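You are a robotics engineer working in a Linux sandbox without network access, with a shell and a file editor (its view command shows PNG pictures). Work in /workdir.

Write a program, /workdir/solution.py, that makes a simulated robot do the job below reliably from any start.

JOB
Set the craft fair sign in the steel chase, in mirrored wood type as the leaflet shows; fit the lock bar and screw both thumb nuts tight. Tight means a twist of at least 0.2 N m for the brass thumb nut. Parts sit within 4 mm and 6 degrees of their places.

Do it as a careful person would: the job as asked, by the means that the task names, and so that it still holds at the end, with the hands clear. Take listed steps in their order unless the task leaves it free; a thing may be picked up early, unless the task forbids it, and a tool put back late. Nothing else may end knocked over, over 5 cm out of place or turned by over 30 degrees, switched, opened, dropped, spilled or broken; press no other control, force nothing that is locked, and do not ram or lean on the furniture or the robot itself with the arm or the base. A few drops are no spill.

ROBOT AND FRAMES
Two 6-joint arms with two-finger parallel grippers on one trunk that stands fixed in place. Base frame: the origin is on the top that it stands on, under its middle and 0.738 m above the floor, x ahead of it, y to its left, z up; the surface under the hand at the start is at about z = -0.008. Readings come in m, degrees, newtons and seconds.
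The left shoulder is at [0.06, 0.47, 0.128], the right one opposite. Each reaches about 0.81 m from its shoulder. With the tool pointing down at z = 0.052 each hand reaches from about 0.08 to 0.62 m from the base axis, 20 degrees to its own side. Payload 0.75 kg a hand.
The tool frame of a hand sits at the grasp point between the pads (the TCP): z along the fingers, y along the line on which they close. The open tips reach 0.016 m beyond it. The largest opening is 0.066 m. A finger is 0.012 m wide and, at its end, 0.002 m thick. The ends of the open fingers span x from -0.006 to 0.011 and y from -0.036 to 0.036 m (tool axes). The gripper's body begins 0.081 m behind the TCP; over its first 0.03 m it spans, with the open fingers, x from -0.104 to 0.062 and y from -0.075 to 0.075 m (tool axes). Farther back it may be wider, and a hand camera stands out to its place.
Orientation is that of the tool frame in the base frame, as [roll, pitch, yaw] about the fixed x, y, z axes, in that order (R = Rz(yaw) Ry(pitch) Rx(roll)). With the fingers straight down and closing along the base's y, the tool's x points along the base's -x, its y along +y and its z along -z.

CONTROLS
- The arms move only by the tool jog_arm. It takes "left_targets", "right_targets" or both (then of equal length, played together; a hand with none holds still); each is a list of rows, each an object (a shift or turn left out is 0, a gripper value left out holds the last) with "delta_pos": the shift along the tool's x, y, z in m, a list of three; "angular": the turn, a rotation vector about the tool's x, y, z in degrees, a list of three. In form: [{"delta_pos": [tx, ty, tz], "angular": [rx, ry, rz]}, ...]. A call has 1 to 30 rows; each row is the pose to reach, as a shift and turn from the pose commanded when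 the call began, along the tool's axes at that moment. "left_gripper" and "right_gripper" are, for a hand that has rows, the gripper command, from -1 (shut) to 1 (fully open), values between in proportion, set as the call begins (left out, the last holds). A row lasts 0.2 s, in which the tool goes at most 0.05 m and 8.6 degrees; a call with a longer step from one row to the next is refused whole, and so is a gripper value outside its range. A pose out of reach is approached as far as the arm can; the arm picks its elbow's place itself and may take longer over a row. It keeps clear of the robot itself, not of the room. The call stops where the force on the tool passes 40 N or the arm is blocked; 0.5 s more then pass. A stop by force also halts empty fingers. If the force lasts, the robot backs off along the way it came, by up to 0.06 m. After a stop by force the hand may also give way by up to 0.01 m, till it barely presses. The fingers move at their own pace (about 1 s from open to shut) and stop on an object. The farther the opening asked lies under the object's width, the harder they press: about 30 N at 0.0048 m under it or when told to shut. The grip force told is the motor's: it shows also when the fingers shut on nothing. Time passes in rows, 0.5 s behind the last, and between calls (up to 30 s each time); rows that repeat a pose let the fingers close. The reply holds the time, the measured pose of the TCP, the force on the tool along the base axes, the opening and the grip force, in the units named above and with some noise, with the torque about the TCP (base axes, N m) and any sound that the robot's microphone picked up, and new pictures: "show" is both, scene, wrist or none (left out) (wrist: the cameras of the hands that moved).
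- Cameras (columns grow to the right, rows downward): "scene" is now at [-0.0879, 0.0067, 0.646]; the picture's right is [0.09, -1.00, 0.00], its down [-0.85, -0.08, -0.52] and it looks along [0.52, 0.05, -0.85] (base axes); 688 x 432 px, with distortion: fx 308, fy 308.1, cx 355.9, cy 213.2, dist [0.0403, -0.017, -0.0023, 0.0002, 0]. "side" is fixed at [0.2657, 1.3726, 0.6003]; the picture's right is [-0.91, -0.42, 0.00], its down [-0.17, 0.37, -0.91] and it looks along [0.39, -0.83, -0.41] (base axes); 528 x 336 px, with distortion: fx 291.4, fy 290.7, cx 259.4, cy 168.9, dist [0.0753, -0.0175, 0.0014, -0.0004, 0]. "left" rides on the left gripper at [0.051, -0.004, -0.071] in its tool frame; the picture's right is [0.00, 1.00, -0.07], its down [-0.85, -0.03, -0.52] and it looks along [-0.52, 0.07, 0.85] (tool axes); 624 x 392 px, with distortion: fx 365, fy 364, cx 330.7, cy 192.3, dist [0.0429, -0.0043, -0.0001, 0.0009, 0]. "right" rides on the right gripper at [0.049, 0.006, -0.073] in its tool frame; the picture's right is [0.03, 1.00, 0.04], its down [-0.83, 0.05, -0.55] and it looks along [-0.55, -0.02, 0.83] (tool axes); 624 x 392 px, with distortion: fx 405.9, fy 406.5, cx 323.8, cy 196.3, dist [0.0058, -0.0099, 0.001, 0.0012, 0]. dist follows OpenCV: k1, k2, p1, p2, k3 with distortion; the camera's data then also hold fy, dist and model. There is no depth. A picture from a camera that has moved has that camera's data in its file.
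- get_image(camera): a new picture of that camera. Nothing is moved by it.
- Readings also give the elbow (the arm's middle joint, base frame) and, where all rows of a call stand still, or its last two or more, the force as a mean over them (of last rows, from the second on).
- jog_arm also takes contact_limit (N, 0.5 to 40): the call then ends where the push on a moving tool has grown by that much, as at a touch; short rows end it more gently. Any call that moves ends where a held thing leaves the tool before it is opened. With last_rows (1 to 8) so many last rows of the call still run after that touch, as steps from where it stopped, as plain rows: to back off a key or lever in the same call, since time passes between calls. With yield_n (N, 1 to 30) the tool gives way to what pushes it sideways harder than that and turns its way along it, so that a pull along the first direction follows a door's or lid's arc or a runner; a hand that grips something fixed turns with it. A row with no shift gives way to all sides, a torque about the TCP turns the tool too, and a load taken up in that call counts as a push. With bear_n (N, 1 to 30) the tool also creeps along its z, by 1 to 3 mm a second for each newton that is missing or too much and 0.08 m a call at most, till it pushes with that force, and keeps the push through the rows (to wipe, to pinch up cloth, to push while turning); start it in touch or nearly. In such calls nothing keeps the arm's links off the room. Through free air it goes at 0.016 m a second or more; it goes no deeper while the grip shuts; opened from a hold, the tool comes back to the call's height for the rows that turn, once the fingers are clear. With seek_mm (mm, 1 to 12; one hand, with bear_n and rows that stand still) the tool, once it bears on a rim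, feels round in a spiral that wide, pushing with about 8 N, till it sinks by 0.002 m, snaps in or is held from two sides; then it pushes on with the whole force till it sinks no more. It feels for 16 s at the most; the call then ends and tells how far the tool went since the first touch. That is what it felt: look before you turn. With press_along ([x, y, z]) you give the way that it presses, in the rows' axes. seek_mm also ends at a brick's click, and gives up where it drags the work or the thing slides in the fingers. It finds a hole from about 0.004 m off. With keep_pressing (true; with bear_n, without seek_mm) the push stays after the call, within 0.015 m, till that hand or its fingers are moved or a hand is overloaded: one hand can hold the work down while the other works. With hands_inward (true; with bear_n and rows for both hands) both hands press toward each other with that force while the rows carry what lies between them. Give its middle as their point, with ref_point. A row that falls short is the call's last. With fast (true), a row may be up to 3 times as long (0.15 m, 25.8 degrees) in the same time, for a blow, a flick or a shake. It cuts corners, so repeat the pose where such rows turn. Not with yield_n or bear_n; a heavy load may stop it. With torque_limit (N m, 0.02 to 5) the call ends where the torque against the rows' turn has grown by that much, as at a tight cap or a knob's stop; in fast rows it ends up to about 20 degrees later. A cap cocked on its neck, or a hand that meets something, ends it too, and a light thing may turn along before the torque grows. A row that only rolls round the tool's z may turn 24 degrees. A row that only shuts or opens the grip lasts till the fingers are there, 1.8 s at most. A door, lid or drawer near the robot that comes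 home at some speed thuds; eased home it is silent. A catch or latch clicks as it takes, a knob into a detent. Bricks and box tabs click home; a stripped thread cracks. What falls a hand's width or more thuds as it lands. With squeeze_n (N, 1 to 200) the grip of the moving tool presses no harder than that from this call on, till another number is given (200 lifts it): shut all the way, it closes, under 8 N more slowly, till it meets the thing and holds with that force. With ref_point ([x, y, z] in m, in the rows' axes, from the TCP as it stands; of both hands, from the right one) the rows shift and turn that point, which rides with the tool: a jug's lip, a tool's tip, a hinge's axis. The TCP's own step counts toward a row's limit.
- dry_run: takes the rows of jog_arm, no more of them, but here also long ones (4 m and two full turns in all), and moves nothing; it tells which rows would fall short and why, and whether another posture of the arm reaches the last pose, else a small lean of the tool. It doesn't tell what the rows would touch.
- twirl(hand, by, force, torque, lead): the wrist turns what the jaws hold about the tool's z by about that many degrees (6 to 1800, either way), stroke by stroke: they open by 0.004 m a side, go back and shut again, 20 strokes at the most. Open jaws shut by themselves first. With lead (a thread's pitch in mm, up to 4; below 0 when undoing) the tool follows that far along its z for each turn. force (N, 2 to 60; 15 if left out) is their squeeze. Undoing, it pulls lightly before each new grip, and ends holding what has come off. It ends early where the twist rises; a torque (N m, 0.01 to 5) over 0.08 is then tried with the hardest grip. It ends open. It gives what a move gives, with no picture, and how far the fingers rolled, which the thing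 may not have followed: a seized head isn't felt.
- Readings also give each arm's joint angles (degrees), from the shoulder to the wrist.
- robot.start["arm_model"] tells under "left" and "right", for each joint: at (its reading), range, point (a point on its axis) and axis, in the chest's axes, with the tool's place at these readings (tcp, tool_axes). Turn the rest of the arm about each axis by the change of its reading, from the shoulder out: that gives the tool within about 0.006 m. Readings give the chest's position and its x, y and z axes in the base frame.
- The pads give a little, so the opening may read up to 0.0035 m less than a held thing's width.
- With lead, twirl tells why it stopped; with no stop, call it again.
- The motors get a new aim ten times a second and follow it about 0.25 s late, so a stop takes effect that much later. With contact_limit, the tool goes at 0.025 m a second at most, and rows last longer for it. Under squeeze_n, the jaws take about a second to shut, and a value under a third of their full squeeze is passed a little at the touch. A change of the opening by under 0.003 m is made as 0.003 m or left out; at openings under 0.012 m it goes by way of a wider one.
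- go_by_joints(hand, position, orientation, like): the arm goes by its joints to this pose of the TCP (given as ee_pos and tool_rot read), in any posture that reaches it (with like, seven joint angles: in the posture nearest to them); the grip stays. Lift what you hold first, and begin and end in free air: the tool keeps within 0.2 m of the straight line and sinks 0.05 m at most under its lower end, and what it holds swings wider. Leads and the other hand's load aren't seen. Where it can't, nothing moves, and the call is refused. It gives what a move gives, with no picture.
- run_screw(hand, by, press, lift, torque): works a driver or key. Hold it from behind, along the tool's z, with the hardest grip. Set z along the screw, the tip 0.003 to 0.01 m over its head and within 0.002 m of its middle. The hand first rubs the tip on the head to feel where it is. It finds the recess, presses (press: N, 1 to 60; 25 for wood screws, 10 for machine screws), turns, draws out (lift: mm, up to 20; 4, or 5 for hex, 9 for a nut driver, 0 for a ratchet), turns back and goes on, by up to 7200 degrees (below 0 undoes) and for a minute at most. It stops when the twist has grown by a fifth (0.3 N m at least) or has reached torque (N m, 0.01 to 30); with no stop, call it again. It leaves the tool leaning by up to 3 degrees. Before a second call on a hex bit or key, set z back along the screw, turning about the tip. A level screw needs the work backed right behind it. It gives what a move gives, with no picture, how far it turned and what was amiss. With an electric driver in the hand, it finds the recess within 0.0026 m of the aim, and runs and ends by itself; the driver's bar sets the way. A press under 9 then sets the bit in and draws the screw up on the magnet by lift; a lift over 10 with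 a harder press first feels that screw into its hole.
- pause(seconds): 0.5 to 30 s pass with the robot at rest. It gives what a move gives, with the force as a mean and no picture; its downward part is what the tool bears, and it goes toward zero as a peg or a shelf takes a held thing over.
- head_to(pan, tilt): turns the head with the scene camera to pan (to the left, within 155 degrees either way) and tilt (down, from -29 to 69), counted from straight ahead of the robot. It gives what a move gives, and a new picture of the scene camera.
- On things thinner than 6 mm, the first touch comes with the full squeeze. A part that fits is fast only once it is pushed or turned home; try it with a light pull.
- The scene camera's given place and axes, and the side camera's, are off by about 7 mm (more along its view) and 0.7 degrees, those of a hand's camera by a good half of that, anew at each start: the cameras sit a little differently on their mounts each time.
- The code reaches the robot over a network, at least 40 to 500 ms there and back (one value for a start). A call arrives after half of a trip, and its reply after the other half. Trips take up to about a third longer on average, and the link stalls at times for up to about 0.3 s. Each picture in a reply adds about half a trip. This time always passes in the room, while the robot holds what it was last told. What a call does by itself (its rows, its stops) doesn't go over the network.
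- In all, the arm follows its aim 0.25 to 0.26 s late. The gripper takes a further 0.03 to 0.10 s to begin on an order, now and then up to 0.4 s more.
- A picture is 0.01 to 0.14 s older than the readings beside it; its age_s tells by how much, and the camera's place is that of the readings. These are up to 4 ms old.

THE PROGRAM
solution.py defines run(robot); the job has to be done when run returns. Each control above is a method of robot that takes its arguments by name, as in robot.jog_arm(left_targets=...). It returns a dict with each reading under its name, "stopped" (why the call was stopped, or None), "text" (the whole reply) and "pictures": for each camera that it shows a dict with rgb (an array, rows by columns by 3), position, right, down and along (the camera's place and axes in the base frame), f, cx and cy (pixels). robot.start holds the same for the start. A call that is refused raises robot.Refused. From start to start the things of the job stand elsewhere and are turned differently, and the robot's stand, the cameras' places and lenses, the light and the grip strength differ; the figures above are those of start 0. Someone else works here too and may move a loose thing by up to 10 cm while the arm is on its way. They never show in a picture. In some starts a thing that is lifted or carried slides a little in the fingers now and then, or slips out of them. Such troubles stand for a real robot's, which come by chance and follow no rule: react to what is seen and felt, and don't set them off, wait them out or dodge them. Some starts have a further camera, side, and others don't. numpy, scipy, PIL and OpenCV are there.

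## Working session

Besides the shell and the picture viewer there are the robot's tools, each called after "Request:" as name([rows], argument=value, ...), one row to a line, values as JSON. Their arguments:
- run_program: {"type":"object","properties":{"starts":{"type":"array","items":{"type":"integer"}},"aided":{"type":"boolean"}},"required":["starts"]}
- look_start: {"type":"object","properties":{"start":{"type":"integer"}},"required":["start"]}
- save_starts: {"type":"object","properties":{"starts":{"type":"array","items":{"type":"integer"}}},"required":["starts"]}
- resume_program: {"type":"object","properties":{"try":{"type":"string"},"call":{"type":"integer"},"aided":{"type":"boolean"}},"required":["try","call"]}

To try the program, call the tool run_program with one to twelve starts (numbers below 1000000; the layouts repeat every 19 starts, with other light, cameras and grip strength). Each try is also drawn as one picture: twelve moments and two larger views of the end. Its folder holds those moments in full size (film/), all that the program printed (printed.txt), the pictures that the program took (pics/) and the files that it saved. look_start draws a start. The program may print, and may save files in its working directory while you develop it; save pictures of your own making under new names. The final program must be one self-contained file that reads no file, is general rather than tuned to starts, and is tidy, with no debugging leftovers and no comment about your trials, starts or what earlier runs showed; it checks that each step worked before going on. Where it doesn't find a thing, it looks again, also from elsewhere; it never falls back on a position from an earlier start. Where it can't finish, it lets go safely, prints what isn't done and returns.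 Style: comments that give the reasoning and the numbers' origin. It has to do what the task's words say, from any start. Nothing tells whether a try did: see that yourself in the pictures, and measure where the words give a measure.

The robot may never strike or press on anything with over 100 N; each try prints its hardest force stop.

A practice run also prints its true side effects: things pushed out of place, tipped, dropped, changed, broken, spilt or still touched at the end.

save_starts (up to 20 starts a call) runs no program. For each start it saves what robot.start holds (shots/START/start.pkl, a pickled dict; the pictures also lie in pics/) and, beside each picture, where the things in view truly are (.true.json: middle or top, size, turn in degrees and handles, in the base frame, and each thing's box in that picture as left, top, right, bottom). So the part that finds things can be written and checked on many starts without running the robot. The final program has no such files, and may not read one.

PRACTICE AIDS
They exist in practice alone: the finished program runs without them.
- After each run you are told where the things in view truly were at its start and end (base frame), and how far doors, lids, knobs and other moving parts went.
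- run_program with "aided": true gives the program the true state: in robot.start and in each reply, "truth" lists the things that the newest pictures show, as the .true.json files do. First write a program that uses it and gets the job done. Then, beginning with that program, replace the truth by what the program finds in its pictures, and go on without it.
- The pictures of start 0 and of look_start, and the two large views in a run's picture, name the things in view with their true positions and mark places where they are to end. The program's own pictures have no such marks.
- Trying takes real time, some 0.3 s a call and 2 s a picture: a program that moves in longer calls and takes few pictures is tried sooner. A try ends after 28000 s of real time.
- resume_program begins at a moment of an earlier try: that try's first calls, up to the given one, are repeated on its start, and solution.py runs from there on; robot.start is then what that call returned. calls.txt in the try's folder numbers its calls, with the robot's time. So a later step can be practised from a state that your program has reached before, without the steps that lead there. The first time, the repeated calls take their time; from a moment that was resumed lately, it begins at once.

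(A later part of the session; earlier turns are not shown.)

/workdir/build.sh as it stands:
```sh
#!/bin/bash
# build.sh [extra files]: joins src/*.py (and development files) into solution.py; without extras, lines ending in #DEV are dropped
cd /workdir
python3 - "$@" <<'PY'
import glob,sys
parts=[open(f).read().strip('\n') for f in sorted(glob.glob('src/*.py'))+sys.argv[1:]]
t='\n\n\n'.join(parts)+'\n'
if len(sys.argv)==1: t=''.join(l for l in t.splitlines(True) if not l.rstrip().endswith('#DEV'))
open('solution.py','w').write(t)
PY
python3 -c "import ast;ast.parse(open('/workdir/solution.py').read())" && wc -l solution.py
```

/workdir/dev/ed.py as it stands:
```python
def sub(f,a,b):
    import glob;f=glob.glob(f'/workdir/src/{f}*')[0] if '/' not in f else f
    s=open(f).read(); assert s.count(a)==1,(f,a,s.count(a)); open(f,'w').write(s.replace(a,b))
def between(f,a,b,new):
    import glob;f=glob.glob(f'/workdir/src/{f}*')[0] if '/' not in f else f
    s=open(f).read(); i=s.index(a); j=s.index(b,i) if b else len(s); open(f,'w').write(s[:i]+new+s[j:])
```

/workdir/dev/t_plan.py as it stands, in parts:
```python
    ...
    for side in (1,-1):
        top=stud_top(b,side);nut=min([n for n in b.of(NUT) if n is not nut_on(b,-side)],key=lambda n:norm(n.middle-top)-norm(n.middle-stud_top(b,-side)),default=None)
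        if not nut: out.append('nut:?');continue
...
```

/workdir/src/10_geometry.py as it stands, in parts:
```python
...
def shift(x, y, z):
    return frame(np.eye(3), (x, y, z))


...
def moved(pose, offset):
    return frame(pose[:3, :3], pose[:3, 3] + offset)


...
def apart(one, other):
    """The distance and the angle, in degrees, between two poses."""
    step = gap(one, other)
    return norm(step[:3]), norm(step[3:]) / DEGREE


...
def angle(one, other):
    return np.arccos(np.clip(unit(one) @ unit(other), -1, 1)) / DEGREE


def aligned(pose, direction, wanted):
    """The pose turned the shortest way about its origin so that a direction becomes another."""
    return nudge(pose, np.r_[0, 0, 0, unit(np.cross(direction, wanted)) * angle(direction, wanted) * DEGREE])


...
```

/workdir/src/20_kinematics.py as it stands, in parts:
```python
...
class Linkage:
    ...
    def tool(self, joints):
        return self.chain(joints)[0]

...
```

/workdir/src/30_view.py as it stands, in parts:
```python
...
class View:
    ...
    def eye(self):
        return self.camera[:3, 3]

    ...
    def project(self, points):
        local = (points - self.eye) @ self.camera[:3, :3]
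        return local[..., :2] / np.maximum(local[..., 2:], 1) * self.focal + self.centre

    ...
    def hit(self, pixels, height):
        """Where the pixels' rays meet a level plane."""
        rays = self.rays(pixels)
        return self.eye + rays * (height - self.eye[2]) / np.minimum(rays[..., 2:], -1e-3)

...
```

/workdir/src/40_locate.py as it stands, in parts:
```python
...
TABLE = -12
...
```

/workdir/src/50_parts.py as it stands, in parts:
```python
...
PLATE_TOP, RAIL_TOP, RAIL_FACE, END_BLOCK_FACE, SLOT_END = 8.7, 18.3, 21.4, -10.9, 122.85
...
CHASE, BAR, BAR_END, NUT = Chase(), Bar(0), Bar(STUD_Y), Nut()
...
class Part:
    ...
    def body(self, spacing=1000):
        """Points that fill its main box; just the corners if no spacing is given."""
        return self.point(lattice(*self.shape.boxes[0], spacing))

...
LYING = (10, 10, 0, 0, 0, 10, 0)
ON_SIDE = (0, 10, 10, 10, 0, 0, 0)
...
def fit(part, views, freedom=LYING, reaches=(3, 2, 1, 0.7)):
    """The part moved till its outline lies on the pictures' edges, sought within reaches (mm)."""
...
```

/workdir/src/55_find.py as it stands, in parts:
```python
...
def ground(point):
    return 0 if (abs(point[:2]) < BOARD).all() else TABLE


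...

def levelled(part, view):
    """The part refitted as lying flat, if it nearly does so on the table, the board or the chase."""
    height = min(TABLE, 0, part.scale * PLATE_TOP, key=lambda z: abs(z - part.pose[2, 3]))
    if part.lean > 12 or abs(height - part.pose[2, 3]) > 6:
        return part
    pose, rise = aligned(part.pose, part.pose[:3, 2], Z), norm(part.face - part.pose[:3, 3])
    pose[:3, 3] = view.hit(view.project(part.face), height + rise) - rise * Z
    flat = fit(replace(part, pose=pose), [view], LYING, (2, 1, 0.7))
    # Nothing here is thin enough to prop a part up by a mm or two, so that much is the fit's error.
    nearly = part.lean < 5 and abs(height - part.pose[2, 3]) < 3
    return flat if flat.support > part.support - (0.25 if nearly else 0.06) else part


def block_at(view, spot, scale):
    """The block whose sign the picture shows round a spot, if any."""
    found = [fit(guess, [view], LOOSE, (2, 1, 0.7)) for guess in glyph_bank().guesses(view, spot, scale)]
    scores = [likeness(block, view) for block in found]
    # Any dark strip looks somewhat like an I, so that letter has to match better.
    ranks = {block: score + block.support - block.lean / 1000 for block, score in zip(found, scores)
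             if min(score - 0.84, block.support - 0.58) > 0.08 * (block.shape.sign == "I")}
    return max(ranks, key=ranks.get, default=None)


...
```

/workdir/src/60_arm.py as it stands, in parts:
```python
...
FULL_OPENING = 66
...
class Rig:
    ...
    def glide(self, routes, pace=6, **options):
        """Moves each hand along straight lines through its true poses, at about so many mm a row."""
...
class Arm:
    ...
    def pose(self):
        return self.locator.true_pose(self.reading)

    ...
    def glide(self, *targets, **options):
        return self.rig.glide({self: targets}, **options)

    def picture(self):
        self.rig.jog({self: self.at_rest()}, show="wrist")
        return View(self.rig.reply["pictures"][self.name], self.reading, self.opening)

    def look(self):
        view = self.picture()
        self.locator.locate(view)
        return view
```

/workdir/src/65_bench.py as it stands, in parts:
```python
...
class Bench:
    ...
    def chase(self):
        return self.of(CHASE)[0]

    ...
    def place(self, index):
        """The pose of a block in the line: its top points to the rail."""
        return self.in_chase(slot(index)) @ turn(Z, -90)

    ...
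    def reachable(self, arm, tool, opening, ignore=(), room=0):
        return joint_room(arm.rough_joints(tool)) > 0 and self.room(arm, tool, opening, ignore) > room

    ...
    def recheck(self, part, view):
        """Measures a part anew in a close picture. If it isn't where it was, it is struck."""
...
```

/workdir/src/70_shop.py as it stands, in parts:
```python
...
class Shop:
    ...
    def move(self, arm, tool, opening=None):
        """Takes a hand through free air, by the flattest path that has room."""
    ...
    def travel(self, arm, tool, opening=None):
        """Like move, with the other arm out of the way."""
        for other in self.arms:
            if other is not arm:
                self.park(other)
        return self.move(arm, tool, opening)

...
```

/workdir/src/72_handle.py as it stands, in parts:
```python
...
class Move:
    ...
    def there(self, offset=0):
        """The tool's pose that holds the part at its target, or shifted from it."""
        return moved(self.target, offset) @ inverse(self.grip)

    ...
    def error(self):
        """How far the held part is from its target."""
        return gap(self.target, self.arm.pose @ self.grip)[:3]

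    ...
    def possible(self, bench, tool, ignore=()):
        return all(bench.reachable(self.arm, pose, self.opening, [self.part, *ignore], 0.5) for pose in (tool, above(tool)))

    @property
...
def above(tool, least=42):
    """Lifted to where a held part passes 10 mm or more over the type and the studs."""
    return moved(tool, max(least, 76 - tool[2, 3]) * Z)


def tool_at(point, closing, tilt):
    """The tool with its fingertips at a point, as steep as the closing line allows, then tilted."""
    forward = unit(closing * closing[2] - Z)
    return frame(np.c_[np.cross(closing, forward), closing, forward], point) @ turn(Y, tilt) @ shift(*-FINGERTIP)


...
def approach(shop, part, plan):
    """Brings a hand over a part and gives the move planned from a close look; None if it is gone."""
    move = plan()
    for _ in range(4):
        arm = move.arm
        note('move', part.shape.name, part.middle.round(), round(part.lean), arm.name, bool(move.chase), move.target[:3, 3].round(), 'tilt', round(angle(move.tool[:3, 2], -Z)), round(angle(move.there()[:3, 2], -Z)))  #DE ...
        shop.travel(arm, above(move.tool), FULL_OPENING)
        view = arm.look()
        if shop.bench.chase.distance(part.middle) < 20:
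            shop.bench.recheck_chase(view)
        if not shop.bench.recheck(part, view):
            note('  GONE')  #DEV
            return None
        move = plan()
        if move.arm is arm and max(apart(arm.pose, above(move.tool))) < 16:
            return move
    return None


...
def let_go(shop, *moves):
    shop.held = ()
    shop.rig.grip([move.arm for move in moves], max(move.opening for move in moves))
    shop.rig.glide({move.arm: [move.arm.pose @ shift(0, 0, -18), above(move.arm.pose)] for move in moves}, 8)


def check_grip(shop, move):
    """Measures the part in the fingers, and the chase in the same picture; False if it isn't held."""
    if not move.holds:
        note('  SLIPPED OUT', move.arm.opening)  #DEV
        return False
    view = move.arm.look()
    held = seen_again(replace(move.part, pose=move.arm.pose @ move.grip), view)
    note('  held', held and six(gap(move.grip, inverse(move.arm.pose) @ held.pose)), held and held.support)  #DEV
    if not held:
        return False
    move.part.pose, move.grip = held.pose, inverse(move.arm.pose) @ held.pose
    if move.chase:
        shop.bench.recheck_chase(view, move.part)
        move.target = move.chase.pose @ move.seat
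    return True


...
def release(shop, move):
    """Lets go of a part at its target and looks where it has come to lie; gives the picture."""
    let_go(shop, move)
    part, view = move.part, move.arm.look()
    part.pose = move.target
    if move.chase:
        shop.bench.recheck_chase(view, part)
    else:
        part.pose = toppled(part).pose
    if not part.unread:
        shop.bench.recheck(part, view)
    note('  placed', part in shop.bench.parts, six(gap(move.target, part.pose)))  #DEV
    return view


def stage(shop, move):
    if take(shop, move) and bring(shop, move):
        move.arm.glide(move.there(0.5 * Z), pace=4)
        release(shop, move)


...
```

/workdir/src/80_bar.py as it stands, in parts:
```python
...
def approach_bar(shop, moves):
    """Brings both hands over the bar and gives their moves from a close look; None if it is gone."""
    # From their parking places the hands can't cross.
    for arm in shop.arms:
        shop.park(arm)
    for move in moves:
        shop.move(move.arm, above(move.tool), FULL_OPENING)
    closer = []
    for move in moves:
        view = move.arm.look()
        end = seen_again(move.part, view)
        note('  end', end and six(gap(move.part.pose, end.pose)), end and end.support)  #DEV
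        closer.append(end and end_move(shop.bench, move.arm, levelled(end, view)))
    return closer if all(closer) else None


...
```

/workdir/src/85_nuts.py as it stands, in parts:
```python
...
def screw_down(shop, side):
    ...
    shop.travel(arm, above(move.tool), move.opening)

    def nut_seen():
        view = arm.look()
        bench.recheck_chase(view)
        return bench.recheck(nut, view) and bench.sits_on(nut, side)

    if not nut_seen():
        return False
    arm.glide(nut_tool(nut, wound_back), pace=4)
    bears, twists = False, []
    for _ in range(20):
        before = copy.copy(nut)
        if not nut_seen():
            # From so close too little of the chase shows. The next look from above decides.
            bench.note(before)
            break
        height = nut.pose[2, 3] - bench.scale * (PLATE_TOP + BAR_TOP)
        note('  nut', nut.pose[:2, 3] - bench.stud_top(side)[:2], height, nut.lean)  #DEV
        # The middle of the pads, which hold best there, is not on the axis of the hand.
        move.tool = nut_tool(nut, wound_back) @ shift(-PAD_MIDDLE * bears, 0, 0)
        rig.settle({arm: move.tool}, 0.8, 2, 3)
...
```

View /workdir/v/a.png

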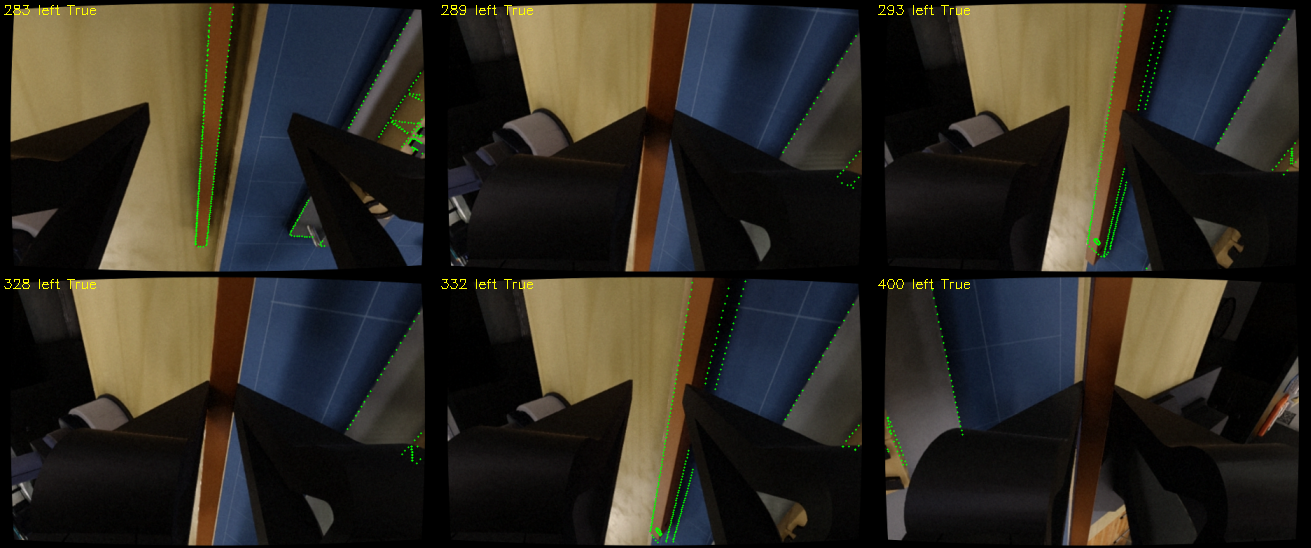

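```bash
cd /workdir && cat > /tmp/e.py <<'EOF'
exec(open('/workdir/dev/ed.py').read())
sub('72','''        return all(bench.reachable(self.arm, pose, self.opening, [self.part, *ignore], 0.5) for pose in (tool, above(tool)))
''','''        poses = tool, above(tool), backed_off(tool)
        return all(bench.reachable(self.arm, pose, self.opening, [self.part, *ignore], 0.5) for pose in poses)
''')
sub('72','''def tool_at(point''','''def backed_off(tool):
    """As high as above, but drawn back along the fingers, so that the camera still sees their place."""
    return tool @ shift(0, 0, (above(tool)[2, 3] - tool[2, 3]) / tool[2, 2])


def tool_at(point''')
sub('72','''        shop.travel(arm, above(move.tool), FULL_OPENING)
        view''','''        shop.travel(arm, backed_off(move.tool), FULL_OPENING)
        view''')
sub('72','max(apart(arm.pose, above(move.tool))) < 16','max(apart(arm.pose, backed_off(move.tool))) < 16')
sub('72','''{move.arm: [move.arm.pose @ shift(0, 0, -18), above(move.arm.pose)] for move in moves}''','''{move.arm: [backed_off(move.arm.pose)] for move in moves}''')
sub('80','shop.move(move.arm, above(move.tool), FULL_OPENING)','shop.move(move.arm, backed_off(move.tool), FULL_OPENING)')
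sub('72','''        return False
    view = move.arm.look()
    held =''','''        return False
    if move.part.shape is BAR:
        # Held by its middle it shows just two edges, which don't tell how far away it is.
        return True
    view = move.arm.look()
    held =''')
sub('72','''    if not held:
        return False
''','''    if not held:
        # To put it on a free spot, the planned grip is good enough.
        return not move.chase
''')
sub('72','''    if not part.unread:
        shop.bench.recheck(part, view)''','''    if not part.unread and part.shape is not BAR:
        shop.bench.recheck(part, view)''')
sub('72','''    """Lets go of a part at its target and looks where it has come to lie; gives the picture."""''',
'''    """Lets go of a part at its target and looks where it has come to lie; gives the picture.

    The bar and a block whose sign wasn't read take more than one picture, so they are sought anew.
    """''')
sub('72','''        move.arm.glide(move.there(0.5 * Z), pace=4)
''','''        # A leaning part has to touch the board, or it slides off the lower finger and tips the wrong way.
        move.arm.glide(move.there(-2 * Z), pace=4)
''')
between('55','def levelled','def block_at','''def levelled(part, view):
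    """The part refitted as lying flat, if it nearly does so on the table, the board or the chase.

    The bar may also stand on its edge.
    """
    on_edge = part.shape is BAR and part.lean > 45
    up = part.pose[:3, 0] * np.sign(part.pose[2, 0]) if on_edge else part.pose[:3, 2]
    half = np.ptp(part.body() @ up) / 2
    under = (part.middle - half * up)[2]
    height = ground(part.middle) if on_edge else min(TABLE, 0, part.scale * PLATE_TOP, key=lambda z: abs(z - under))
    if angle(up, Z) > 12 or abs(height - under) > (12 if on_edge else 6):
        return part
    flat = replace(part, pose=aligned(part.pose, up, Z))
    flat.pose = moved(flat.pose, view.hit(view.project(part.middle + half * up), height + 2 * half) - half * Z - flat.middle)
    flat = fit(flat, [view], ON_SIDE if on_edge else LYING, (2, 1, 0.7))
    # Nothing here is thin enough to prop a part up by a mm or two, so that much is the fit's error.
    nearly = angle(up, Z) < 5 and (on_edge or abs(height - under) < 3)
    return flat if flat.support > part.support - (0.25 if nearly else 0.06) else part


''')
EOF
python3 /tmp/e.py && sed -i 's/stud_top(b,/b.stud_top(/g; s/nut_on(b,/b.nut_on(/g' dev/t_plan.py && nproc && (for g in "0 1 2 3 4" "5 6 7 8 9" "10 11 12 13 14" "15 16 17 18"; do OMP_NUM_THREADS=1 python3 dev/t_plan.py $g & done; wait) 2>&1 | sort -n | cut -c1-260
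```

```text
2
0 R:r(36,-74)l I:l A:l F:l *:r20/20/ T:l F:r10/10/ A:r R:r C:l bar:l r nut:l l299/32/3.8 nut:r r461/38/3.8 1s
1 R:l I:l A:l F:l *:r20/20/ T:l F:r10/10/ A:r R:r C:r bar:l r nut:l l320/32/3.7 nut:l(-125,-88)r r451/39/3.7 2s
2 R:l I:l1/32/(-81,281)l A:r20/20/ F:l *:r10/10/ T:l F:r A:r R:r C:l10/10/ bar:l r nut:l13/13/(51,29)l l340/35/4.1 nut:r13/13/(51,-148)r r428/42/4.1 2s
3 R:l I:l A:r(36,-103)l F:l *:r20/20/ T:r10/10/ F:l A:l R:r C:r bar:l r nut:l l297/33/4.0 nut:l13/13/(-125,-118)r r455/39/4.0 2s
4 R:l I:l A:r(36,-74)l10/10/ F:l *:r20/20/ T:l F:r A:l R:r C:r bar:l r nut:l l334/33/4.0 nut:l13/13/(-125,-74)r r440/41/4.0 1s
5 R:r I:l A:r F:r *:r10/10/ T:l F:l A:r(-140,-237)l20/20/ R:l C:l bar:l r nut:r r471/37/4.5 nut:l l371/38/4.5 2s
6 R:r(-140,-222)l20/20/ I:l13/13/(-81,237)l A:l F:l *:r20/20/ T:l F:l A:r10/10/ R:STUCK[ 163. -202.   12.] C:r bar:l r nut:l l328/35/4.0 nut:r r467/37/4.0 3s
7 R:r(36,-29)l I:l A:r20/20/ F:l13/17/(36,29)l *:l T:l F:l A:r R:r C:l10/10/ bar:l r nut:l l344/35/4.1 nut:r r398/39/4.1 1s
8 R:r(-110,-237)l20/20/ I:l A:l F:l *:r(-125,-237)l20/20/ T:l F:r10/10/ A:r10/10/ R:r C:l bar:l r nut:l l297/33/4.5 nut:r13/13/(66,-207)r r479/35/4.5 3s
9 R:r(-140,-207)l20/20/ I:l A:r20/20/ F:l *:l T:l F:r A:r R:r C:l10/10/ bar:l r nut:l l348/35/3.9 nut:r r421/41/3.9 0s
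10 R:r(-140,-148)l I:l A:l F:l *:r11/39/(-110,-222)l T:r(-140,-162)l F:l A:r20/20/ R:r20/20/ C:l(-125,133)l bar:l0/38/(-140,-118)l r nut:l l278/32/4.5 nut:r13/13/(-140,-162)l l515/28/4.5 3s
11 R:r(51,-44)l10/10/ I:l A:l F:l *:r10/10/ T:l F:r A:r R:r C:l10/10/ bar:l r nut:l l370/37/4.1 nut:r13/13/(51,-133)r r414/40/4.1 6s
12 R:r(51,-74)l10/10/ I:? A:l F:l *:r10/10/ T:l F:r A:STUCK[ 146. -143.   12.] R:r C:l10/10/ bar:l r nut:l l370/37/4.0 nut:r(51,-133)r r407/40/4.0 1s
13 R:r(22,-88)l I:l A:l F:l *:l T:l F:r10/10/ A:r R:r C:r bar:l r nut:l l275/32/4.4 nut:l r461/38/4.4 0s
14 R:l I:l A:l F:l *:r(-95,-222)l T:l F:r(-140,-237)l A:r(-95,-222)l R:r(-95,-222)l C:r(-95,-222)l bar:l r nut:l l242/27/4.3 nut:l l502/31/4.3 1s
15 R:r(-140,-222)l I:l13/26/(-66,325)l A:l F:l *:r(-125,-222)l T:l F:r(-140,-222)l A:l R:STUCK[ 283. -256.   12.] C:r20/20/ bar:l r nut:l l262/30/4.1 nut:l l499/31/4.1 1s
16 R:l I:l A:l F:l *:r(-95,-222)l T:r(-95,-222)l F:r20/20/ A:r20/20/ R:STUCK[154. -65.  13.] C:l10/10/ bar:l r10/10/ nut:l l301/33/3.7 nut:r13/13/(36,-207)r r510/29/3.7 2s
17 R:l I:l A:l F:l *:r20/20/ T:l F:r10/10/ A:r R:r C:r bar:l r nut:l l352/35/4.5 nut:r13/13/(66,-192)r r458/38/4.5 1s
18 R:l I:l A:r(66,-133)l20/20/ F:l *:r20/20/ T:r10/10/ F:l A:r R:r C:l bar:l r nut:l l313/33/4.6 nut:l(-140,-74)r r450/40/4.6 3s
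```

```bash
cd /workdir && cat > /tmp/e.py <<'EOF'
exec(open('/workdir/dev/ed.py').read())
between('55','def levelled','def block_at','''def levelled(part, view):
    """The part refitted as lying level, if it nearly does so on the table, the board or the chase.

    The bar may do so on its edge; a picture then tells little of its height.
    """
    on_edge = part.shape is BAR and part.lean > 45
    up = part.pose[:3, 0] * np.sign(part.pose[2, 0]) if on_edge else part.pose[:3, 2]
    rise = np.ptp(part.body() @ up)
    top = part.middle + up * rise / 2 if on_edge else part.face
    height = ground(top) if on_edge else min(TABLE, 0, part.scale * PLATE_TOP, key=lambda z: abs(z + rise - top[2]))
    off = 0 if on_edge else abs(height + rise - top[2])
    if angle(up, Z) > 12 or off > 6:
        return part
    pose = shift(*view.hit(view.project(top), height + rise)) @ aligned(np.eye(4), up, Z) @ shift(*-top) @ part.pose
    level = fit(replace(part, pose=pose), [view], ON_SIDE if on_edge else LYING, (2, 1, 0.7))
    # Nothing here is thin enough to prop a part up by a mm or two, so that much is the fit's error.
    nearly = angle(up, Z) < 5 and off < 3
    return level if level.support > part.support - (0.25 if nearly else 0.06) else part


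''')
EOF
python3 /tmp/e.py && timeout 550 python3 dev/t_hard.py 2>&1 | cut -c1-250
```

```text
2 letter I [-180.91  274.45    3.08] [174.09 336.45  14.08] x [ 0.02  1.   -0.01] y [-0.84  0.01 -0.54] z [-0.54  0.02  0.84] 3 l13/38/(-81,281)l
6 letter R [-207.   -297.01    0.86] [ 164.5  -203.06   11.86] x [-0. -0. -1.] y [-0.15 -0.99  0.  ] z [-0.99  0.15  0.  ] 19 r38/39/(-125,-237)r
6 letter C [   2.98 -396.43   11.04] [ 377.81 -295.09   22.04] x [-0.74 -0.68 -0.  ] y [-0.68  0.74 -0.  ] z [ 0.  0. -1.] 8 r38/39/(-22,-251)r25/38/(-22,-237)r
7 letter F [-183.86 -100.72    6.37] [151.74 -59.24  12.37] x [ 0. -1.  0.] y [0.92 0.   0.4 ] z [-0.4   0.    0.92] 14 l13/11/(36,29)l
10 lock bar [-191.46   -3.07   -1.03] [175.54 154.93   5.97] x [-0.  0. -1.] y [ 0. -1. -0.] z [-1. -0.  0.] 22 l0/38/(-140,0)l r
10 flower [ -39.82 -441.93    7.87] [ 327.18 -283.93   14.87] x [0.96 0.28 0.  ] y [-0.2   0.69  0.69] z [ 0.19 -0.66  0.72] 9 r13/31/(-140,-237)l
12 letter A [-199.99 -199.53    1.72] [ 146.17 -142.43   11.72] x [0.   0.01 1.  ] y [-0.14  0.99 -0.01] z [-0.99 -0.14  0.  ] 19 r38/39/(-110,-237)r
15 letter I [-182.28  397.64    5.45] [181.81 594.4   16.45] x [ 0.47 -0.84  0.25] y [0.74 0.54 0.4 ] z [-0.48 -0.    0.88] 5 l15/25/(-66,325)l
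15 letter R [ -94.34 -454.3     1.34] [ 284.6  -255.87   12.34] x [-0.  0. -1.] y [ 0.97 -0.24 -0.  ] z [-0.24 -0.97 -0.  ] 6 r(-140,-222)r25/39/(-125,-281)l10/10/
16 letter R [-193.13 -214.64    0.64] [152.5  -63.77  12.64] x [-0.01  0.   -1.  ] y [-0.13 -0.99 -0.  ] z [-0.99  0.13  0.01] 15 l13/38/(66,133)l
```

```bash
cd /workdir && ./build.sh dev/rec.py && df -h /workdir | tail -1 && du -sh runs
```

```text
2572 solution.py
/dev/vda        252G  4.6G   77G   6% /
2.1G	runs
```

Request:
run_program(starts=[10,15,5,1,3,8,9,11], aided=true)

```text
start 10: the program ran to its end; ended at 1399 s after 606 calls; force stops 0; side effects: none; picture: runs/023_start10/film.png
truly, at the start (base frame, m): steel type chase middle [0.324, 0.176, 0.024], turned -94.0 degrees; letter r block middle [0.352, -0.18, 0.019], turned 86.0 degrees; letter i block middle [0.215, 0.567, 0.019], turned -150.0 degrees; letter a block middle [0.399, -0.202, 0.019], turned 158.0 degrees; letter f block middle [0.329, 0.547, 0.019], turned -79.0 degrees; flower block middle [0.327, -0.284, 0.015], turned 16.0 degrees; letter t block middle [0.234, -0.255, 0.019], turned -76.0 degrees; letter f block middle [0.271, 0.425, 0.019], turned -174.0 degrees; letter a block middle [0.213, 0.495, 0.019], turned 1.0 degrees; letter r block middle [0.308, -0.09, 0.019], turned 33.0 degrees; letter c block middle [0.207, 0.43, 0.019], turned 87.0 degrees; lock bar middle [0.175, 0.155, 0.006], turned -90.0 degrees; brass thumb nut middle [0.504, 0.108, 0.015], turned -137.0 degrees; brass thumb nut middle [0.46, -0.031, 0.015], turned -68.0 degrees; blue work board middle [0.367, 0.158, 0.001], turned -90.0 degrees; purple t-shirt middle [0.341, -0.406, 0.028], its own corners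 (two of the hem, then the upper outer ends) [[0.254, -0.415, -0.004], [0.328, -0.401, -0.003], [0.387, -0.505, -0.004], [0.282, -0.331, -0.004]], the middle of its top edge [0.429, -0.432, -0.003], 21% lying open
truly, at the end (base frame, m): steel type chase middle [0.324, 0.176, 0.024], turned -94.0 degrees; letter r block middle [0.323, 0.088, 0.029], turned -94.0 degrees; letter i block middle [0.335, 0.27, 0.029], turned -94.0 degrees; letter a block middle [0.325, 0.118, 0.029], turned -94.0 degrees; letter f block middle [0.327, 0.143, 0.029], turned -94.0 degrees; flower block middle [0.33, 0.195, 0.029], turned 86.0 degrees; letter t block middle [0.328, 0.166, 0.029], turned -94.0 degrees; letter f block middle [0.332, 0.222, 0.029], turned -94.0 degrees; letter a block middle [0.333, 0.248, 0.029], turned -94.0 degrees; letter r block middle [0.337, 0.291, 0.029], turned -94.0 degrees; letter c block middle [0.321, 0.061, 0.029], turned -94.0 degrees; lock bar middle [0.299, 0.179, 0.023], turned 86.0 degrees; brass thumb nut middle [0.31, 0.349, 0.037], turned -130.0 degrees; brass thumb nut middle [0.287, 0.007, 0.037], turned -142.0 degrees; purple t-shirt middle [0.341, -0.406, 0.028], its own corners (two of the hem, then the upper outer ends) [[0.254, -0.415, -0.004], [0.328, -0.401, -0.004], [0.387, -0.505, -0.004], [0.282, -0.331, -0.004]], the middle of its top edge [0.429, -0.431, -0.003], 21% lying open; blue work board middle [0.367, 0.158, 0.001], turned -90.0 degrees
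The sign is set, the lock bar is on and both thumb nuts are tight.

start 15: the program ran to its end; ended at 1193 s after 517 calls; force stops 0; side effects: none; picture: runs/023_start15/film.png
truly, at the start (base frame, m): steel type chase middle [0.327, 0.199, 0.026], turned -89.0 degrees; letter r block middle [0.178, -0.186, 0.01], turned 105.0 degrees; letter i block middle [0.183, 0.595, 0.016], turned -61.0 degrees; letter a block middle [0.274, 0.579, 0.022], turned -46.0 degrees; letter f block middle [0.331, 0.458, 0.022], turned 157.0 degrees; flower block middle [0.376, -0.034, 0.022], turned -146.0 degrees; letter t block middle [0.366, 0.59, 0.022], turned 95.0 degrees; letter f block middle [0.368, -0.204, 0.022], turned 24.0 degrees; letter a block middle [0.227, 0.516, 0.022], turned 9.0 degrees; letter r block middle [0.283, -0.256, 0.012], turned 39.0 degrees; letter c block middle [0.334, -0.136, 0.022], turned -86.0 degrees; lock bar middle [0.236, 0.198, 0.016], turned 92.0 degrees; brass thumb nut middle [0.509, 0.36, 0.018], turned 115.0 degrees; brass thumb nut middle [0.477, 0.235, 0.018], turned -116.0 degrees; purple t-shirt middle [0.352, -0.365, 0.031], its own corners (two of the hem, then the upper outer ends) [[0.265, -0.375, 0.0], [0.339, -0.36, 0.0], [0.4, -0.463, 0.0], [0.292, -0.291, 0.0]], the middle of its top edge [0.441, -0.389, 0.0], 21% lying open; blue work board middle [0.371, 0.2, 0.005], turned -89.0 degrees
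truly, at the end (base frame, m): steel type chase middle [0.327, 0.199, 0.026], turned -89.0 degrees; letter r block middle [0.33, 0.309, 0.031], turned -89.0 degrees; letter i block middle [0.33, 0.289, 0.031], turned 91.0 degrees; letter a block middle [0.332, 0.143, 0.031], turned -89.0 degrees; letter f block middle [0.331, 0.243, 0.031], turned -89.0 degrees; flower block middle [0.331, 0.217, 0.031], turned 91.0 degrees; letter t block middle [0.331, 0.19, 0.031], turned -89.0 degrees; letter f block middle [0.332, 0.168, 0.031], turned -89.0 degrees; letter a block middle [0.33, 0.268, 0.031], turned -89.0 degrees; letter r block middle [0.332, 0.116, 0.031], turned -89.0 degrees; letter c block middle [0.333, 0.09, 0.031], turned -89.0 degrees; lock bar middle [0.303, 0.198, 0.026], turned 91.0 degrees; brass thumb nut middle [0.3, 0.363, 0.039], turned 136.0 degrees; brass thumb nut middle [0.305, 0.035, 0.039], turned 101.0 degrees; purple t-shirt middle [0.352, -0.365, 0.03], its own corners (two of the hem, then the upper outer ends) [[0.265, -0.375, 0.0], [0.339, -0.36, 0.0], [0.4, -0.463, 0.0], [0.292, -0.291, 0.0]], the middle of its top edge [0.44, -0.389, 0.0], 21% lying open; blue work board middle [0.371, 0.2, 0.005], turned -89.0 degrees
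The sign is set, the lock bar is on and both thumb nuts are tight.

start 5: the program ran to its end; ended at 1061 s after 466 calls; force stops 0; side effects: none; picture: runs/023_start5/film.png
truly, at the start (base frame, m): steel type chase middle [0.323, 0.083, 0.027], turned 86.0 degrees; letter r block middle [0.397, -0.177, 0.022], turned 127.0 degrees; letter i block middle [0.317, 0.313, 0.022], turned -90.0 degrees; letter a block middle [0.236, -0.125, 0.022], turned -151.0 degrees; letter f block middle [0.39, 0.424, 0.022], turned -37.0 degrees; flower block middle [0.213, -0.238, 0.022], turned 177.0 degrees; letter t block middle [0.26, 0.478, 0.022], turned 13.0 degrees; letter f block middle [0.319, -0.325, 0.022], turned -58.0 degrees; letter a block middle [0.395, -0.282, 0.022], turned 8.0 degrees; letter r block middle [0.359, 0.499, 0.022], turned -109.0 degrees; letter c block middle [0.199, 0.306, 0.01], turned -150.0 degrees; lock bar middle [0.246, 0.106, 0.017], turned 88.0 degrees; brass thumb nut middle [0.433, -0.08, 0.019], turned 168.0 degrees; brass thumb nut middle [0.453, 0.129, 0.019], turned -14.0 degrees; purple t-shirt middle [0.324, -0.474, 0.031], its own corners (two of the hem, then the upper outer ends) [[0.236, -0.479, 0.0], [0.311, -0.469, 0.0], [0.366, -0.575, 0.0], [0.268, -0.397, 0.0]], the middle of its top edge [0.41, -0.504, 0.0], 21% lying open
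truly, at the end (base frame, m): steel type chase middle [0.323, 0.083, 0.027], turned 86.0 degrees; letter r block middle [0.311, -0.031, 0.032], turned 86.0 degrees; letter i block middle [0.313, -0.01, 0.032], turned -94.0 degrees; letter a block middle [0.314, 0.012, 0.032], turned 87.0 degrees; letter f block middle [0.321, 0.116, 0.032], turned 86.0 degrees; flower block middle [0.318, 0.065, 0.032], turned -94.0 degrees; letter t block middle [0.32, 0.093, 0.032], turned 86.0 degrees; letter f block middle [0.316, 0.038, 0.032], turned 86.0 degrees; letter a block middle [0.323, 0.141, 0.032], turned 86.0 degrees; letter r block middle [0.325, 0.17, 0.032], turned 86.0 degrees; letter c block middle [0.327, 0.197, 0.032], turned 87.0 degrees; lock bar middle [0.348, 0.081, 0.026], turned 86.0 degrees; brass thumb nut middle [0.337, -0.089, 0.04], turned 53.0 degrees; brass thumb nut middle [0.36, 0.251, 0.04], turned 28.0 degrees; purple t-shirt middle [0.324, -0.474, 0.031], its own corners (two of the hem, then the upper outer ends) [[0.236, -0.479, 0.0], [0.311, -0.469, 0.0], [0.366, -0.575, 0.0], [0.268, -0.397, 0.0]], the middle of its top edge [0.41, -0.504, 0.0], 21% lying open; blue work board middle [0.381, 0.1, 0.005], turned -93.0 degrees
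The sign is set, the lock bar is on and both thumb nuts are tight.

start 1: the program ran to its end; ended at 611 s after 370 calls; force stops 0; side effects: none; picture: runs/023_start1/film.png
truly, at the start (base frame, m): steel type chase middle [0.307, 0.083, 0.018], turned -91.0 degrees; letter r block middle [0.375, -0.123, 0.014], turned -23.0 degrees; letter i block middle [0.199, 0.376, 0.014], turned 68.0 degrees; letter a block middle [0.196, -0.189, 0.014], turned 30.0 degrees; letter f block middle [0.353, 0.392, 0.014], turned 100.0 degrees; flower block middle [0.422, -0.247, 0.014], turned -135.0 degrees; letter t block middle [0.318, 0.327, 0.014], turned 100.0 degrees; letter f block middle [0.366, -0.201, 0.014], turned 6.0 degrees; letter a block middle [0.127, 0.273, 0.002], turned -29.0 degrees; letter r block middle [0.299, 0.371, 0.014], turned 75.0 degrees; letter c block middle [0.297, -0.323, 0.014], turned -74.0 degrees; lock bar middle [0.21, 0.091, 0.008], turned 92.0 degrees; brass thumb nut middle [0.46, 0.127, 0.01], turned 13.0 degrees; brass thumb nut middle [0.387, 0.131, 0.01], turned 48.0 degrees; purple t-shirt middle [0.318, -0.481, 0.023], its own corners (two of the hem, then the upper outer ends) [[0.23, -0.489, -0.008], [0.305, -0.476, -0.008], [0.363, -0.581, -0.008], [0.26, -0.406, -0.008]], the middle of its top edge [0.405, -0.508, -0.007], 21% lying open
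truly, at the end (base frame, m): steel type chase middle [0.307, 0.083, 0.018], turned -91.0 degrees; letter r block middle [0.375, -0.123, 0.014], turned -23.0 degrees; letter i block middle [0.199, 0.376, 0.014], turned 68.0 degrees; letter a block middle [0.196, -0.189, 0.014], turned 30.0 degrees; letter f block middle [0.353, 0.392, 0.014], turned 100.0 degrees; flower block middle [0.422, -0.247, 0.014], turned -135.0 degrees; letter t block middle [0.318, 0.327, 0.014], turned 100.0 degrees; letter f block middle [0.366, -0.201, 0.014], turned 6.0 degrees; letter a block middle [0.127, 0.273, 0.002], turned -29.0 degrees; letter r block middle [0.313, 0.189, 0.023], turned -91.0 degrees; letter c block middle [0.297, -0.323, 0.014], turned -74.0 degrees; lock bar middle [0.21, 0.091, 0.008], turned 92.0 degrees; brass thumb nut middle [0.46, 0.127, 0.01], turned 13.0 degrees; brass thumb nut middle [0.387, 0.131, 0.01], turned 48.0 degrees; purple t-shirt middle [0.318, -0.481, 0.023], its own corners (two of the hem, then the upper outer ends) [[0.23, -0.489, -0.008], [0.305, -0.476, -0.008], [0.363, -0.581, -0.008], [0.26, -0.406, -0.008]], the middle of its top edge [0.405, -0.508, -0.007], 21% lying open; blue work board middle [0.351, 0.082, -0.003], turned -91.0 degrees
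Not done: the type would not go into the chase. 9 of 10 blocks are not set, the lock bar is not on, and 2 of 2 thumb nuts are not tight.

start 3: the program ran to its end; ended at 595 s after 359 calls; force stops 0; side effects: none; picture: runs/023_start3/film.png
truly, at the start (base frame, m): steel type chase middle [0.295, 0.097, 0.026], turned -90.0 degrees; letter r block middle [0.205, 0.397, 0.021], turned 74.0 degrees; letter i block middle [0.223, 0.443, 0.021], turned -157.0 degrees; letter a block middle [0.331, -0.151, 0.021], turned -171.0 degrees; letter f block middle [0.455, 0.318, 0.021], turned -165.0 degrees; flower block middle [0.332, -0.33, 0.021], turned -66.0 degrees; letter t block middle [0.271, -0.299, 0.021], turned 109.0 degrees; letter f block middle [0.193, 0.299, 0.021], turned -128.0 degrees; letter a block middle [0.318, 0.496, 0.021], turned -80.0 degrees; letter r block middle [0.268, -0.176, 0.021], turned -91.0 degrees; letter c block middle [0.318, -0.254, 0.021], turned 1.0 degrees; lock bar middle [0.2, 0.038, 0.016], turned 90.0 degrees; brass thumb nut middle [0.456, 0.171, 0.018], turned -130.0 degrees; brass thumb nut middle [0.476, 0.007, 0.018], turned 148.0 degrees; blue work board middle [0.339, 0.096, 0.004], turned -90.0 degrees; purple t-shirt middle [0.308, -0.468, 0.031], its own corners (two of the hem, then the upper outer ends) [[0.221, -0.476, 0.0], [0.295, -0.462, 0.0], [0.354, -0.567, -0.001], [0.25, -0.392, -0.001]], the middle of its top edge [0.396, -0.494, 0.0], 21% lying open
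truly, at the end (base frame, m): steel type chase middle [0.295, 0.097, 0.026], turned -90.0 degrees; letter r block middle [0.205, 0.397, 0.021], turned 74.0 degrees; letter i block middle [0.223, 0.443, 0.021], turned -157.0 degrees; letter a block middle [0.331, -0.151, 0.021], turned -171.0 degrees; letter f block middle [0.455, 0.318, 0.021], turned -165.0 degrees; flower block middle [0.332, -0.33, 0.021], turned -66.0 degrees; letter t block middle [0.271, -0.299, 0.021], turned 109.0 degrees; letter f block middle [0.193, 0.299, 0.021], turned -128.0 degrees; letter a block middle [0.318, 0.496, 0.021], turned -80.0 degrees; letter r block middle [0.268, -0.176, 0.021], turned -91.0 degrees; letter c block middle [0.318, -0.254, 0.021], turned 1.0 degrees; lock bar middle [0.2, 0.038, 0.016], turned 90.0 degrees; brass thumb nut middle [0.456, 0.171, 0.018], turned -130.0 degrees; brass thumb nut middle [0.476, 0.007, 0.018], turned 148.0 degrees; purple t-shirt middle [0.308, -0.468, 0.031], its own corners (two of the hem, then the upper outer ends) [[0.221, -0.476, 0.0], [0.295, -0.462, 0.0], [0.354, -0.567, -0.001], [0.25, -0.392, -0.001]], the middle of its top edge [0.396, -0.494, 0.0], 21% lying open; blue work board middle [0.339, 0.096, 0.004], turned -90.0 degrees
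Not done: the type would not go into the chase. 10 of 10 blocks are not set, the lock bar is not on, and 2 of 2 thumb nuts are not tight.

start 8: the program ran to its end; ended at 1457 s after 607 calls; force stops 0; side effects: none; picture: runs/023_start8/film.png
truly, at the start (base frame, m): steel type chase middle [0.327, 0.098, 0.024], turned -80.0 degrees; letter r block middle [0.296, -0.289, 0.019], turned 30.0 degrees; letter i block middle [0.311, 0.464, 0.019], turned 122.0 degrees; letter a block middle [0.387, -0.254, 0.019], turned -33.0 degrees; letter f block middle [0.403, 0.387, 0.019], turned 134.0 degrees; flower block middle [0.211, -0.247, 0.019], turned -52.0 degrees; letter t block middle [0.234, 0.495, 0.019], turned 80.0 degrees; letter f block middle [0.395, -0.185, 0.019], turned 74.0 degrees; letter a block middle [0.228, 0.317, 0.019], turned 59.0 degrees; letter r block middle [0.273, -0.223, 0.019], turned 30.0 degrees; letter c block middle [0.263, 0.377, 0.019], turned 28.0 degrees; lock bar middle [0.238, 0.082, 0.013], turned 94.0 degrees; brass thumb nut middle [0.402, 0.159, 0.015], turned -52.0 degrees; brass thumb nut middle [0.474, -0.062, 0.015], turned 122.0 degrees; blue work board middle [0.359, 0.092, 0.001], turned -89.0 degrees; typesetting leaflet middle [0.668, 0.067, 0.128], turned -91.0 degrees
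truly, at the end (base frame, m): steel type chase middle [0.326, 0.098, 0.024], turned -80.0 degrees; letter r block middle [0.346, 0.013, 0.029], turned -80.0 degrees; letter i block middle [0.314, 0.191, 0.029], turned 100.0 degrees; letter a block middle [0.341, 0.042, 0.029], turned -80.0 degrees; letter f block middle [0.322, 0.144, 0.029], turned -80.0 degrees; flower block middle [0.327, 0.117, 0.029], turned -80.0 degrees; letter t block middle [0.332, 0.089, 0.029], turned -80.0 degrees; letter f block middle [0.336, 0.067, 0.029], turned -80.0 degrees; letter a block middle [0.318, 0.169, 0.029], turned -80.0 degrees; letter r block middle [0.31, 0.211, 0.029], turned -80.0 degrees; letter c block middle [0.351, -0.013, 0.029], turned -80.0 degrees; lock bar middle [0.301, 0.093, 0.023], turned 100.0 degrees; brass thumb nut middle [0.271, 0.261, 0.037], turned -80.0 degrees; brass thumb nut middle [0.332, -0.075, 0.037], turned -17.0 degrees; purple t-shirt middle [0.347, -0.474, 0.028], its own corners (two of the hem, then the upper outer ends) [[0.26, -0.484, -0.003], [0.334, -0.469, -0.003], [0.396, -0.572, -0.004], [0.286, -0.4, -0.004]], the middle of its top edge [0.436, -0.498, -0.003], 21% lying open; blue work board middle [0.359, 0.092, 0.001], turned -89.0 degrees
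The sign is set, the lock bar is on and both thumb nuts are tight.

start 9: the program ran to its end; ended at 1377 s after 575 calls; force stops 0; side effects: none; picture: runs/023_start9/film.png
truly, at the start (base frame, m): steel type chase middle [0.312, 0.051, 0.024], turned -93.0 degrees; letter r block middle [0.373, -0.331, 0.02], turned 65.0 degrees; letter i block middle [0.267, 0.473, 0.02], turned -125.0 degrees; letter a block middle [0.193, -0.328, 0.02], turned 32.0 degrees; letter f block middle [0.347, 0.364, 0.02], turned -69.0 degrees; flower block middle [0.357, 0.46, 0.02], turned -43.0 degrees; letter t block middle [0.281, 0.333, 0.02], turned -42.0 degrees; letter f block middle [0.337, -0.237, 0.02], turned -32.0 degrees; letter a block middle [0.402, -0.265, 0.02], turned -165.0 degrees; letter r block middle [0.228, -0.172, 0.02], turned -78.0 degrees; letter c block middle [0.226, 0.384, 0.02], turned -85.0 degrees; lock bar middle [0.222, 0.081, 0.014], turned 94.0 degrees; brass thumb nut middle [0.458, 0.175, 0.016], turned -93.0 degrees; brass thumb nut middle [0.386, -0.05, 0.016], turned -139.0 degrees; blue work board middle [0.356, 0.049, 0.003], turned -93.0 degrees; typesetting leaflet middle [0.656, 0.023, 0.129], turned -92.0 degrees
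truly, at the end (base frame, m): steel type chase middle [0.312, 0.052, 0.024], turned -93.0 degrees; letter r block middle [0.312, -0.031, 0.029], turned -93.0 degrees; letter i block middle [0.321, 0.14, 0.029], turned 87.0 degrees; letter a block middle [0.313, -0.004, 0.029], turned -93.0 degrees; letter f block middle [0.318, 0.095, 0.029], turned -93.0 degrees; flower block middle [0.317, 0.069, 0.029], turned 87.0 degrees; letter t block middle [0.316, 0.043, 0.029], turned -93.0 degrees; letter f block middle [0.314, 0.021, 0.029], turned -93.0 degrees; letter a block middle [0.319, 0.12, 0.029], turned -93.0 degrees; letter r block middle [0.322, 0.16, 0.029], turned -93.0 degrees; letter c block middle [0.31, -0.057, 0.029], turned -93.0 degrees; lock bar middle [0.288, 0.053, 0.024], turned 87.0 degrees; brass thumb nut middle [0.279, -0.109, 0.037], turned 160.0 degrees; brass thumb nut middle [0.296, 0.215, 0.037], turned 47.0 degrees; purple t-shirt middle [0.302, -0.513, 0.029], its own corners (two of the hem, then the upper outer ends) [[0.215, -0.517, -0.002], [0.289, -0.507, -0.002], [0.344, -0.614, -0.002], [0.247, -0.435, -0.002]], the middle of its top edge [0.389, -0.542, -0.002], 21% lying open; blue work board middle [0.356, 0.049, 0.003], turned -93.0 degrees
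The sign is set, the lock bar is on and both thumb nuts are tight.

start 11: the program ran to its end; ended at 1192 s after 489 calls; force stops 0; side effects: none; picture: runs/023_start11/film.png
truly, at the start (base frame, m): steel type chase middle [0.328, 0.039, 0.023], turned -96.0 degrees; letter r block middle [0.339, -0.314, 0.018], turned 142.0 degrees; letter i block middle [0.303, 0.457, 0.018], turned 32.0 degrees; letter a block middle [0.194, -0.262, 0.018], turned -173.0 degrees; letter f block middle [0.533, 0.269, 0.018], turned 41.0 degrees; flower block middle [0.196, -0.365, 0.018], turned -106.0 degrees; letter t block middle [0.163, 0.25, 0.006], turned 21.0 degrees; letter f block middle [0.231, -0.311, 0.018], turned 19.0 degrees; letter a block middle [0.365, 0.272, 0.018], turned 30.0 degrees; letter r block middle [0.314, -0.361, 0.018], turned 7.0 degrees; letter c block middle [0.273, 0.277, 0.018], turned 170.0 degrees; lock bar middle [0.249, 0.029, 0.013], turned 83.0 degrees; brass thumb nut middle [0.481, -0.067, 0.015], turned -167.0 degrees; brass thumb nut middle [0.43, 0.073, 0.015], turned 57.0 degrees; blue work board middle [0.371, 0.035, 0.001], turned -96.0 degrees; purple t-shirt middle [0.282, -0.527, 0.028], its own corners (two of the hem, then the upper outer ends) [[0.194, -0.526, -0.003], [0.269, -0.521, -0.003], [0.317, -0.631, -0.004], [0.231, -0.446, -0.004]], the middle of its top edge [0.366, -0.563, -0.003], 21% lying open
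truly, at the end (base frame, m): steel type chase middle [0.328, 0.04, 0.023], turned -96.0 degrees; letter r block middle [0.342, 0.15, 0.028], turned -96.0 degrees; letter i block middle [0.34, 0.13, 0.028], turned 84.0 degrees; letter a block middle [0.326, -0.017, 0.028], turned -96.0 degrees; letter f block middle [0.336, 0.084, 0.028], turned -96.0 degrees; flower block middle [0.333, 0.057, 0.028], turned 84.0 degrees; letter t block middle [0.331, 0.03, 0.028], turned -96.0 degrees; letter f block middle [0.329, 0.008, 0.028], turned -96.0 degrees; letter a block middle [0.338, 0.109, 0.028], turned -96.0 degrees; letter r block middle [0.324, -0.044, 0.028], turned -96.0 degrees; letter c block middle [0.321, -0.072, 0.028], turned -96.0 degrees; lock bar middle [0.303, 0.042, 0.023], turned 84.0 degrees; brass thumb nut middle [0.287, -0.122, 0.036], turned -60.0 degrees; brass thumb nut middle [0.319, 0.206, 0.036], turned -20.0 degrees; purple t-shirt middle [0.282, -0.527, 0.028], its own corners (two of the hem, then the upper outer ends) [[0.194, -0.526, -0.003], [0.269, -0.521, -0.003], [0.317, -0.631, -0.004], [0.231, -0.446, -0.004]], the middle of its top edge [0.366, -0.563, -0.003], 21% lying open
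The sign is set, the lock bar is on and both thumb nuts are tight.
```

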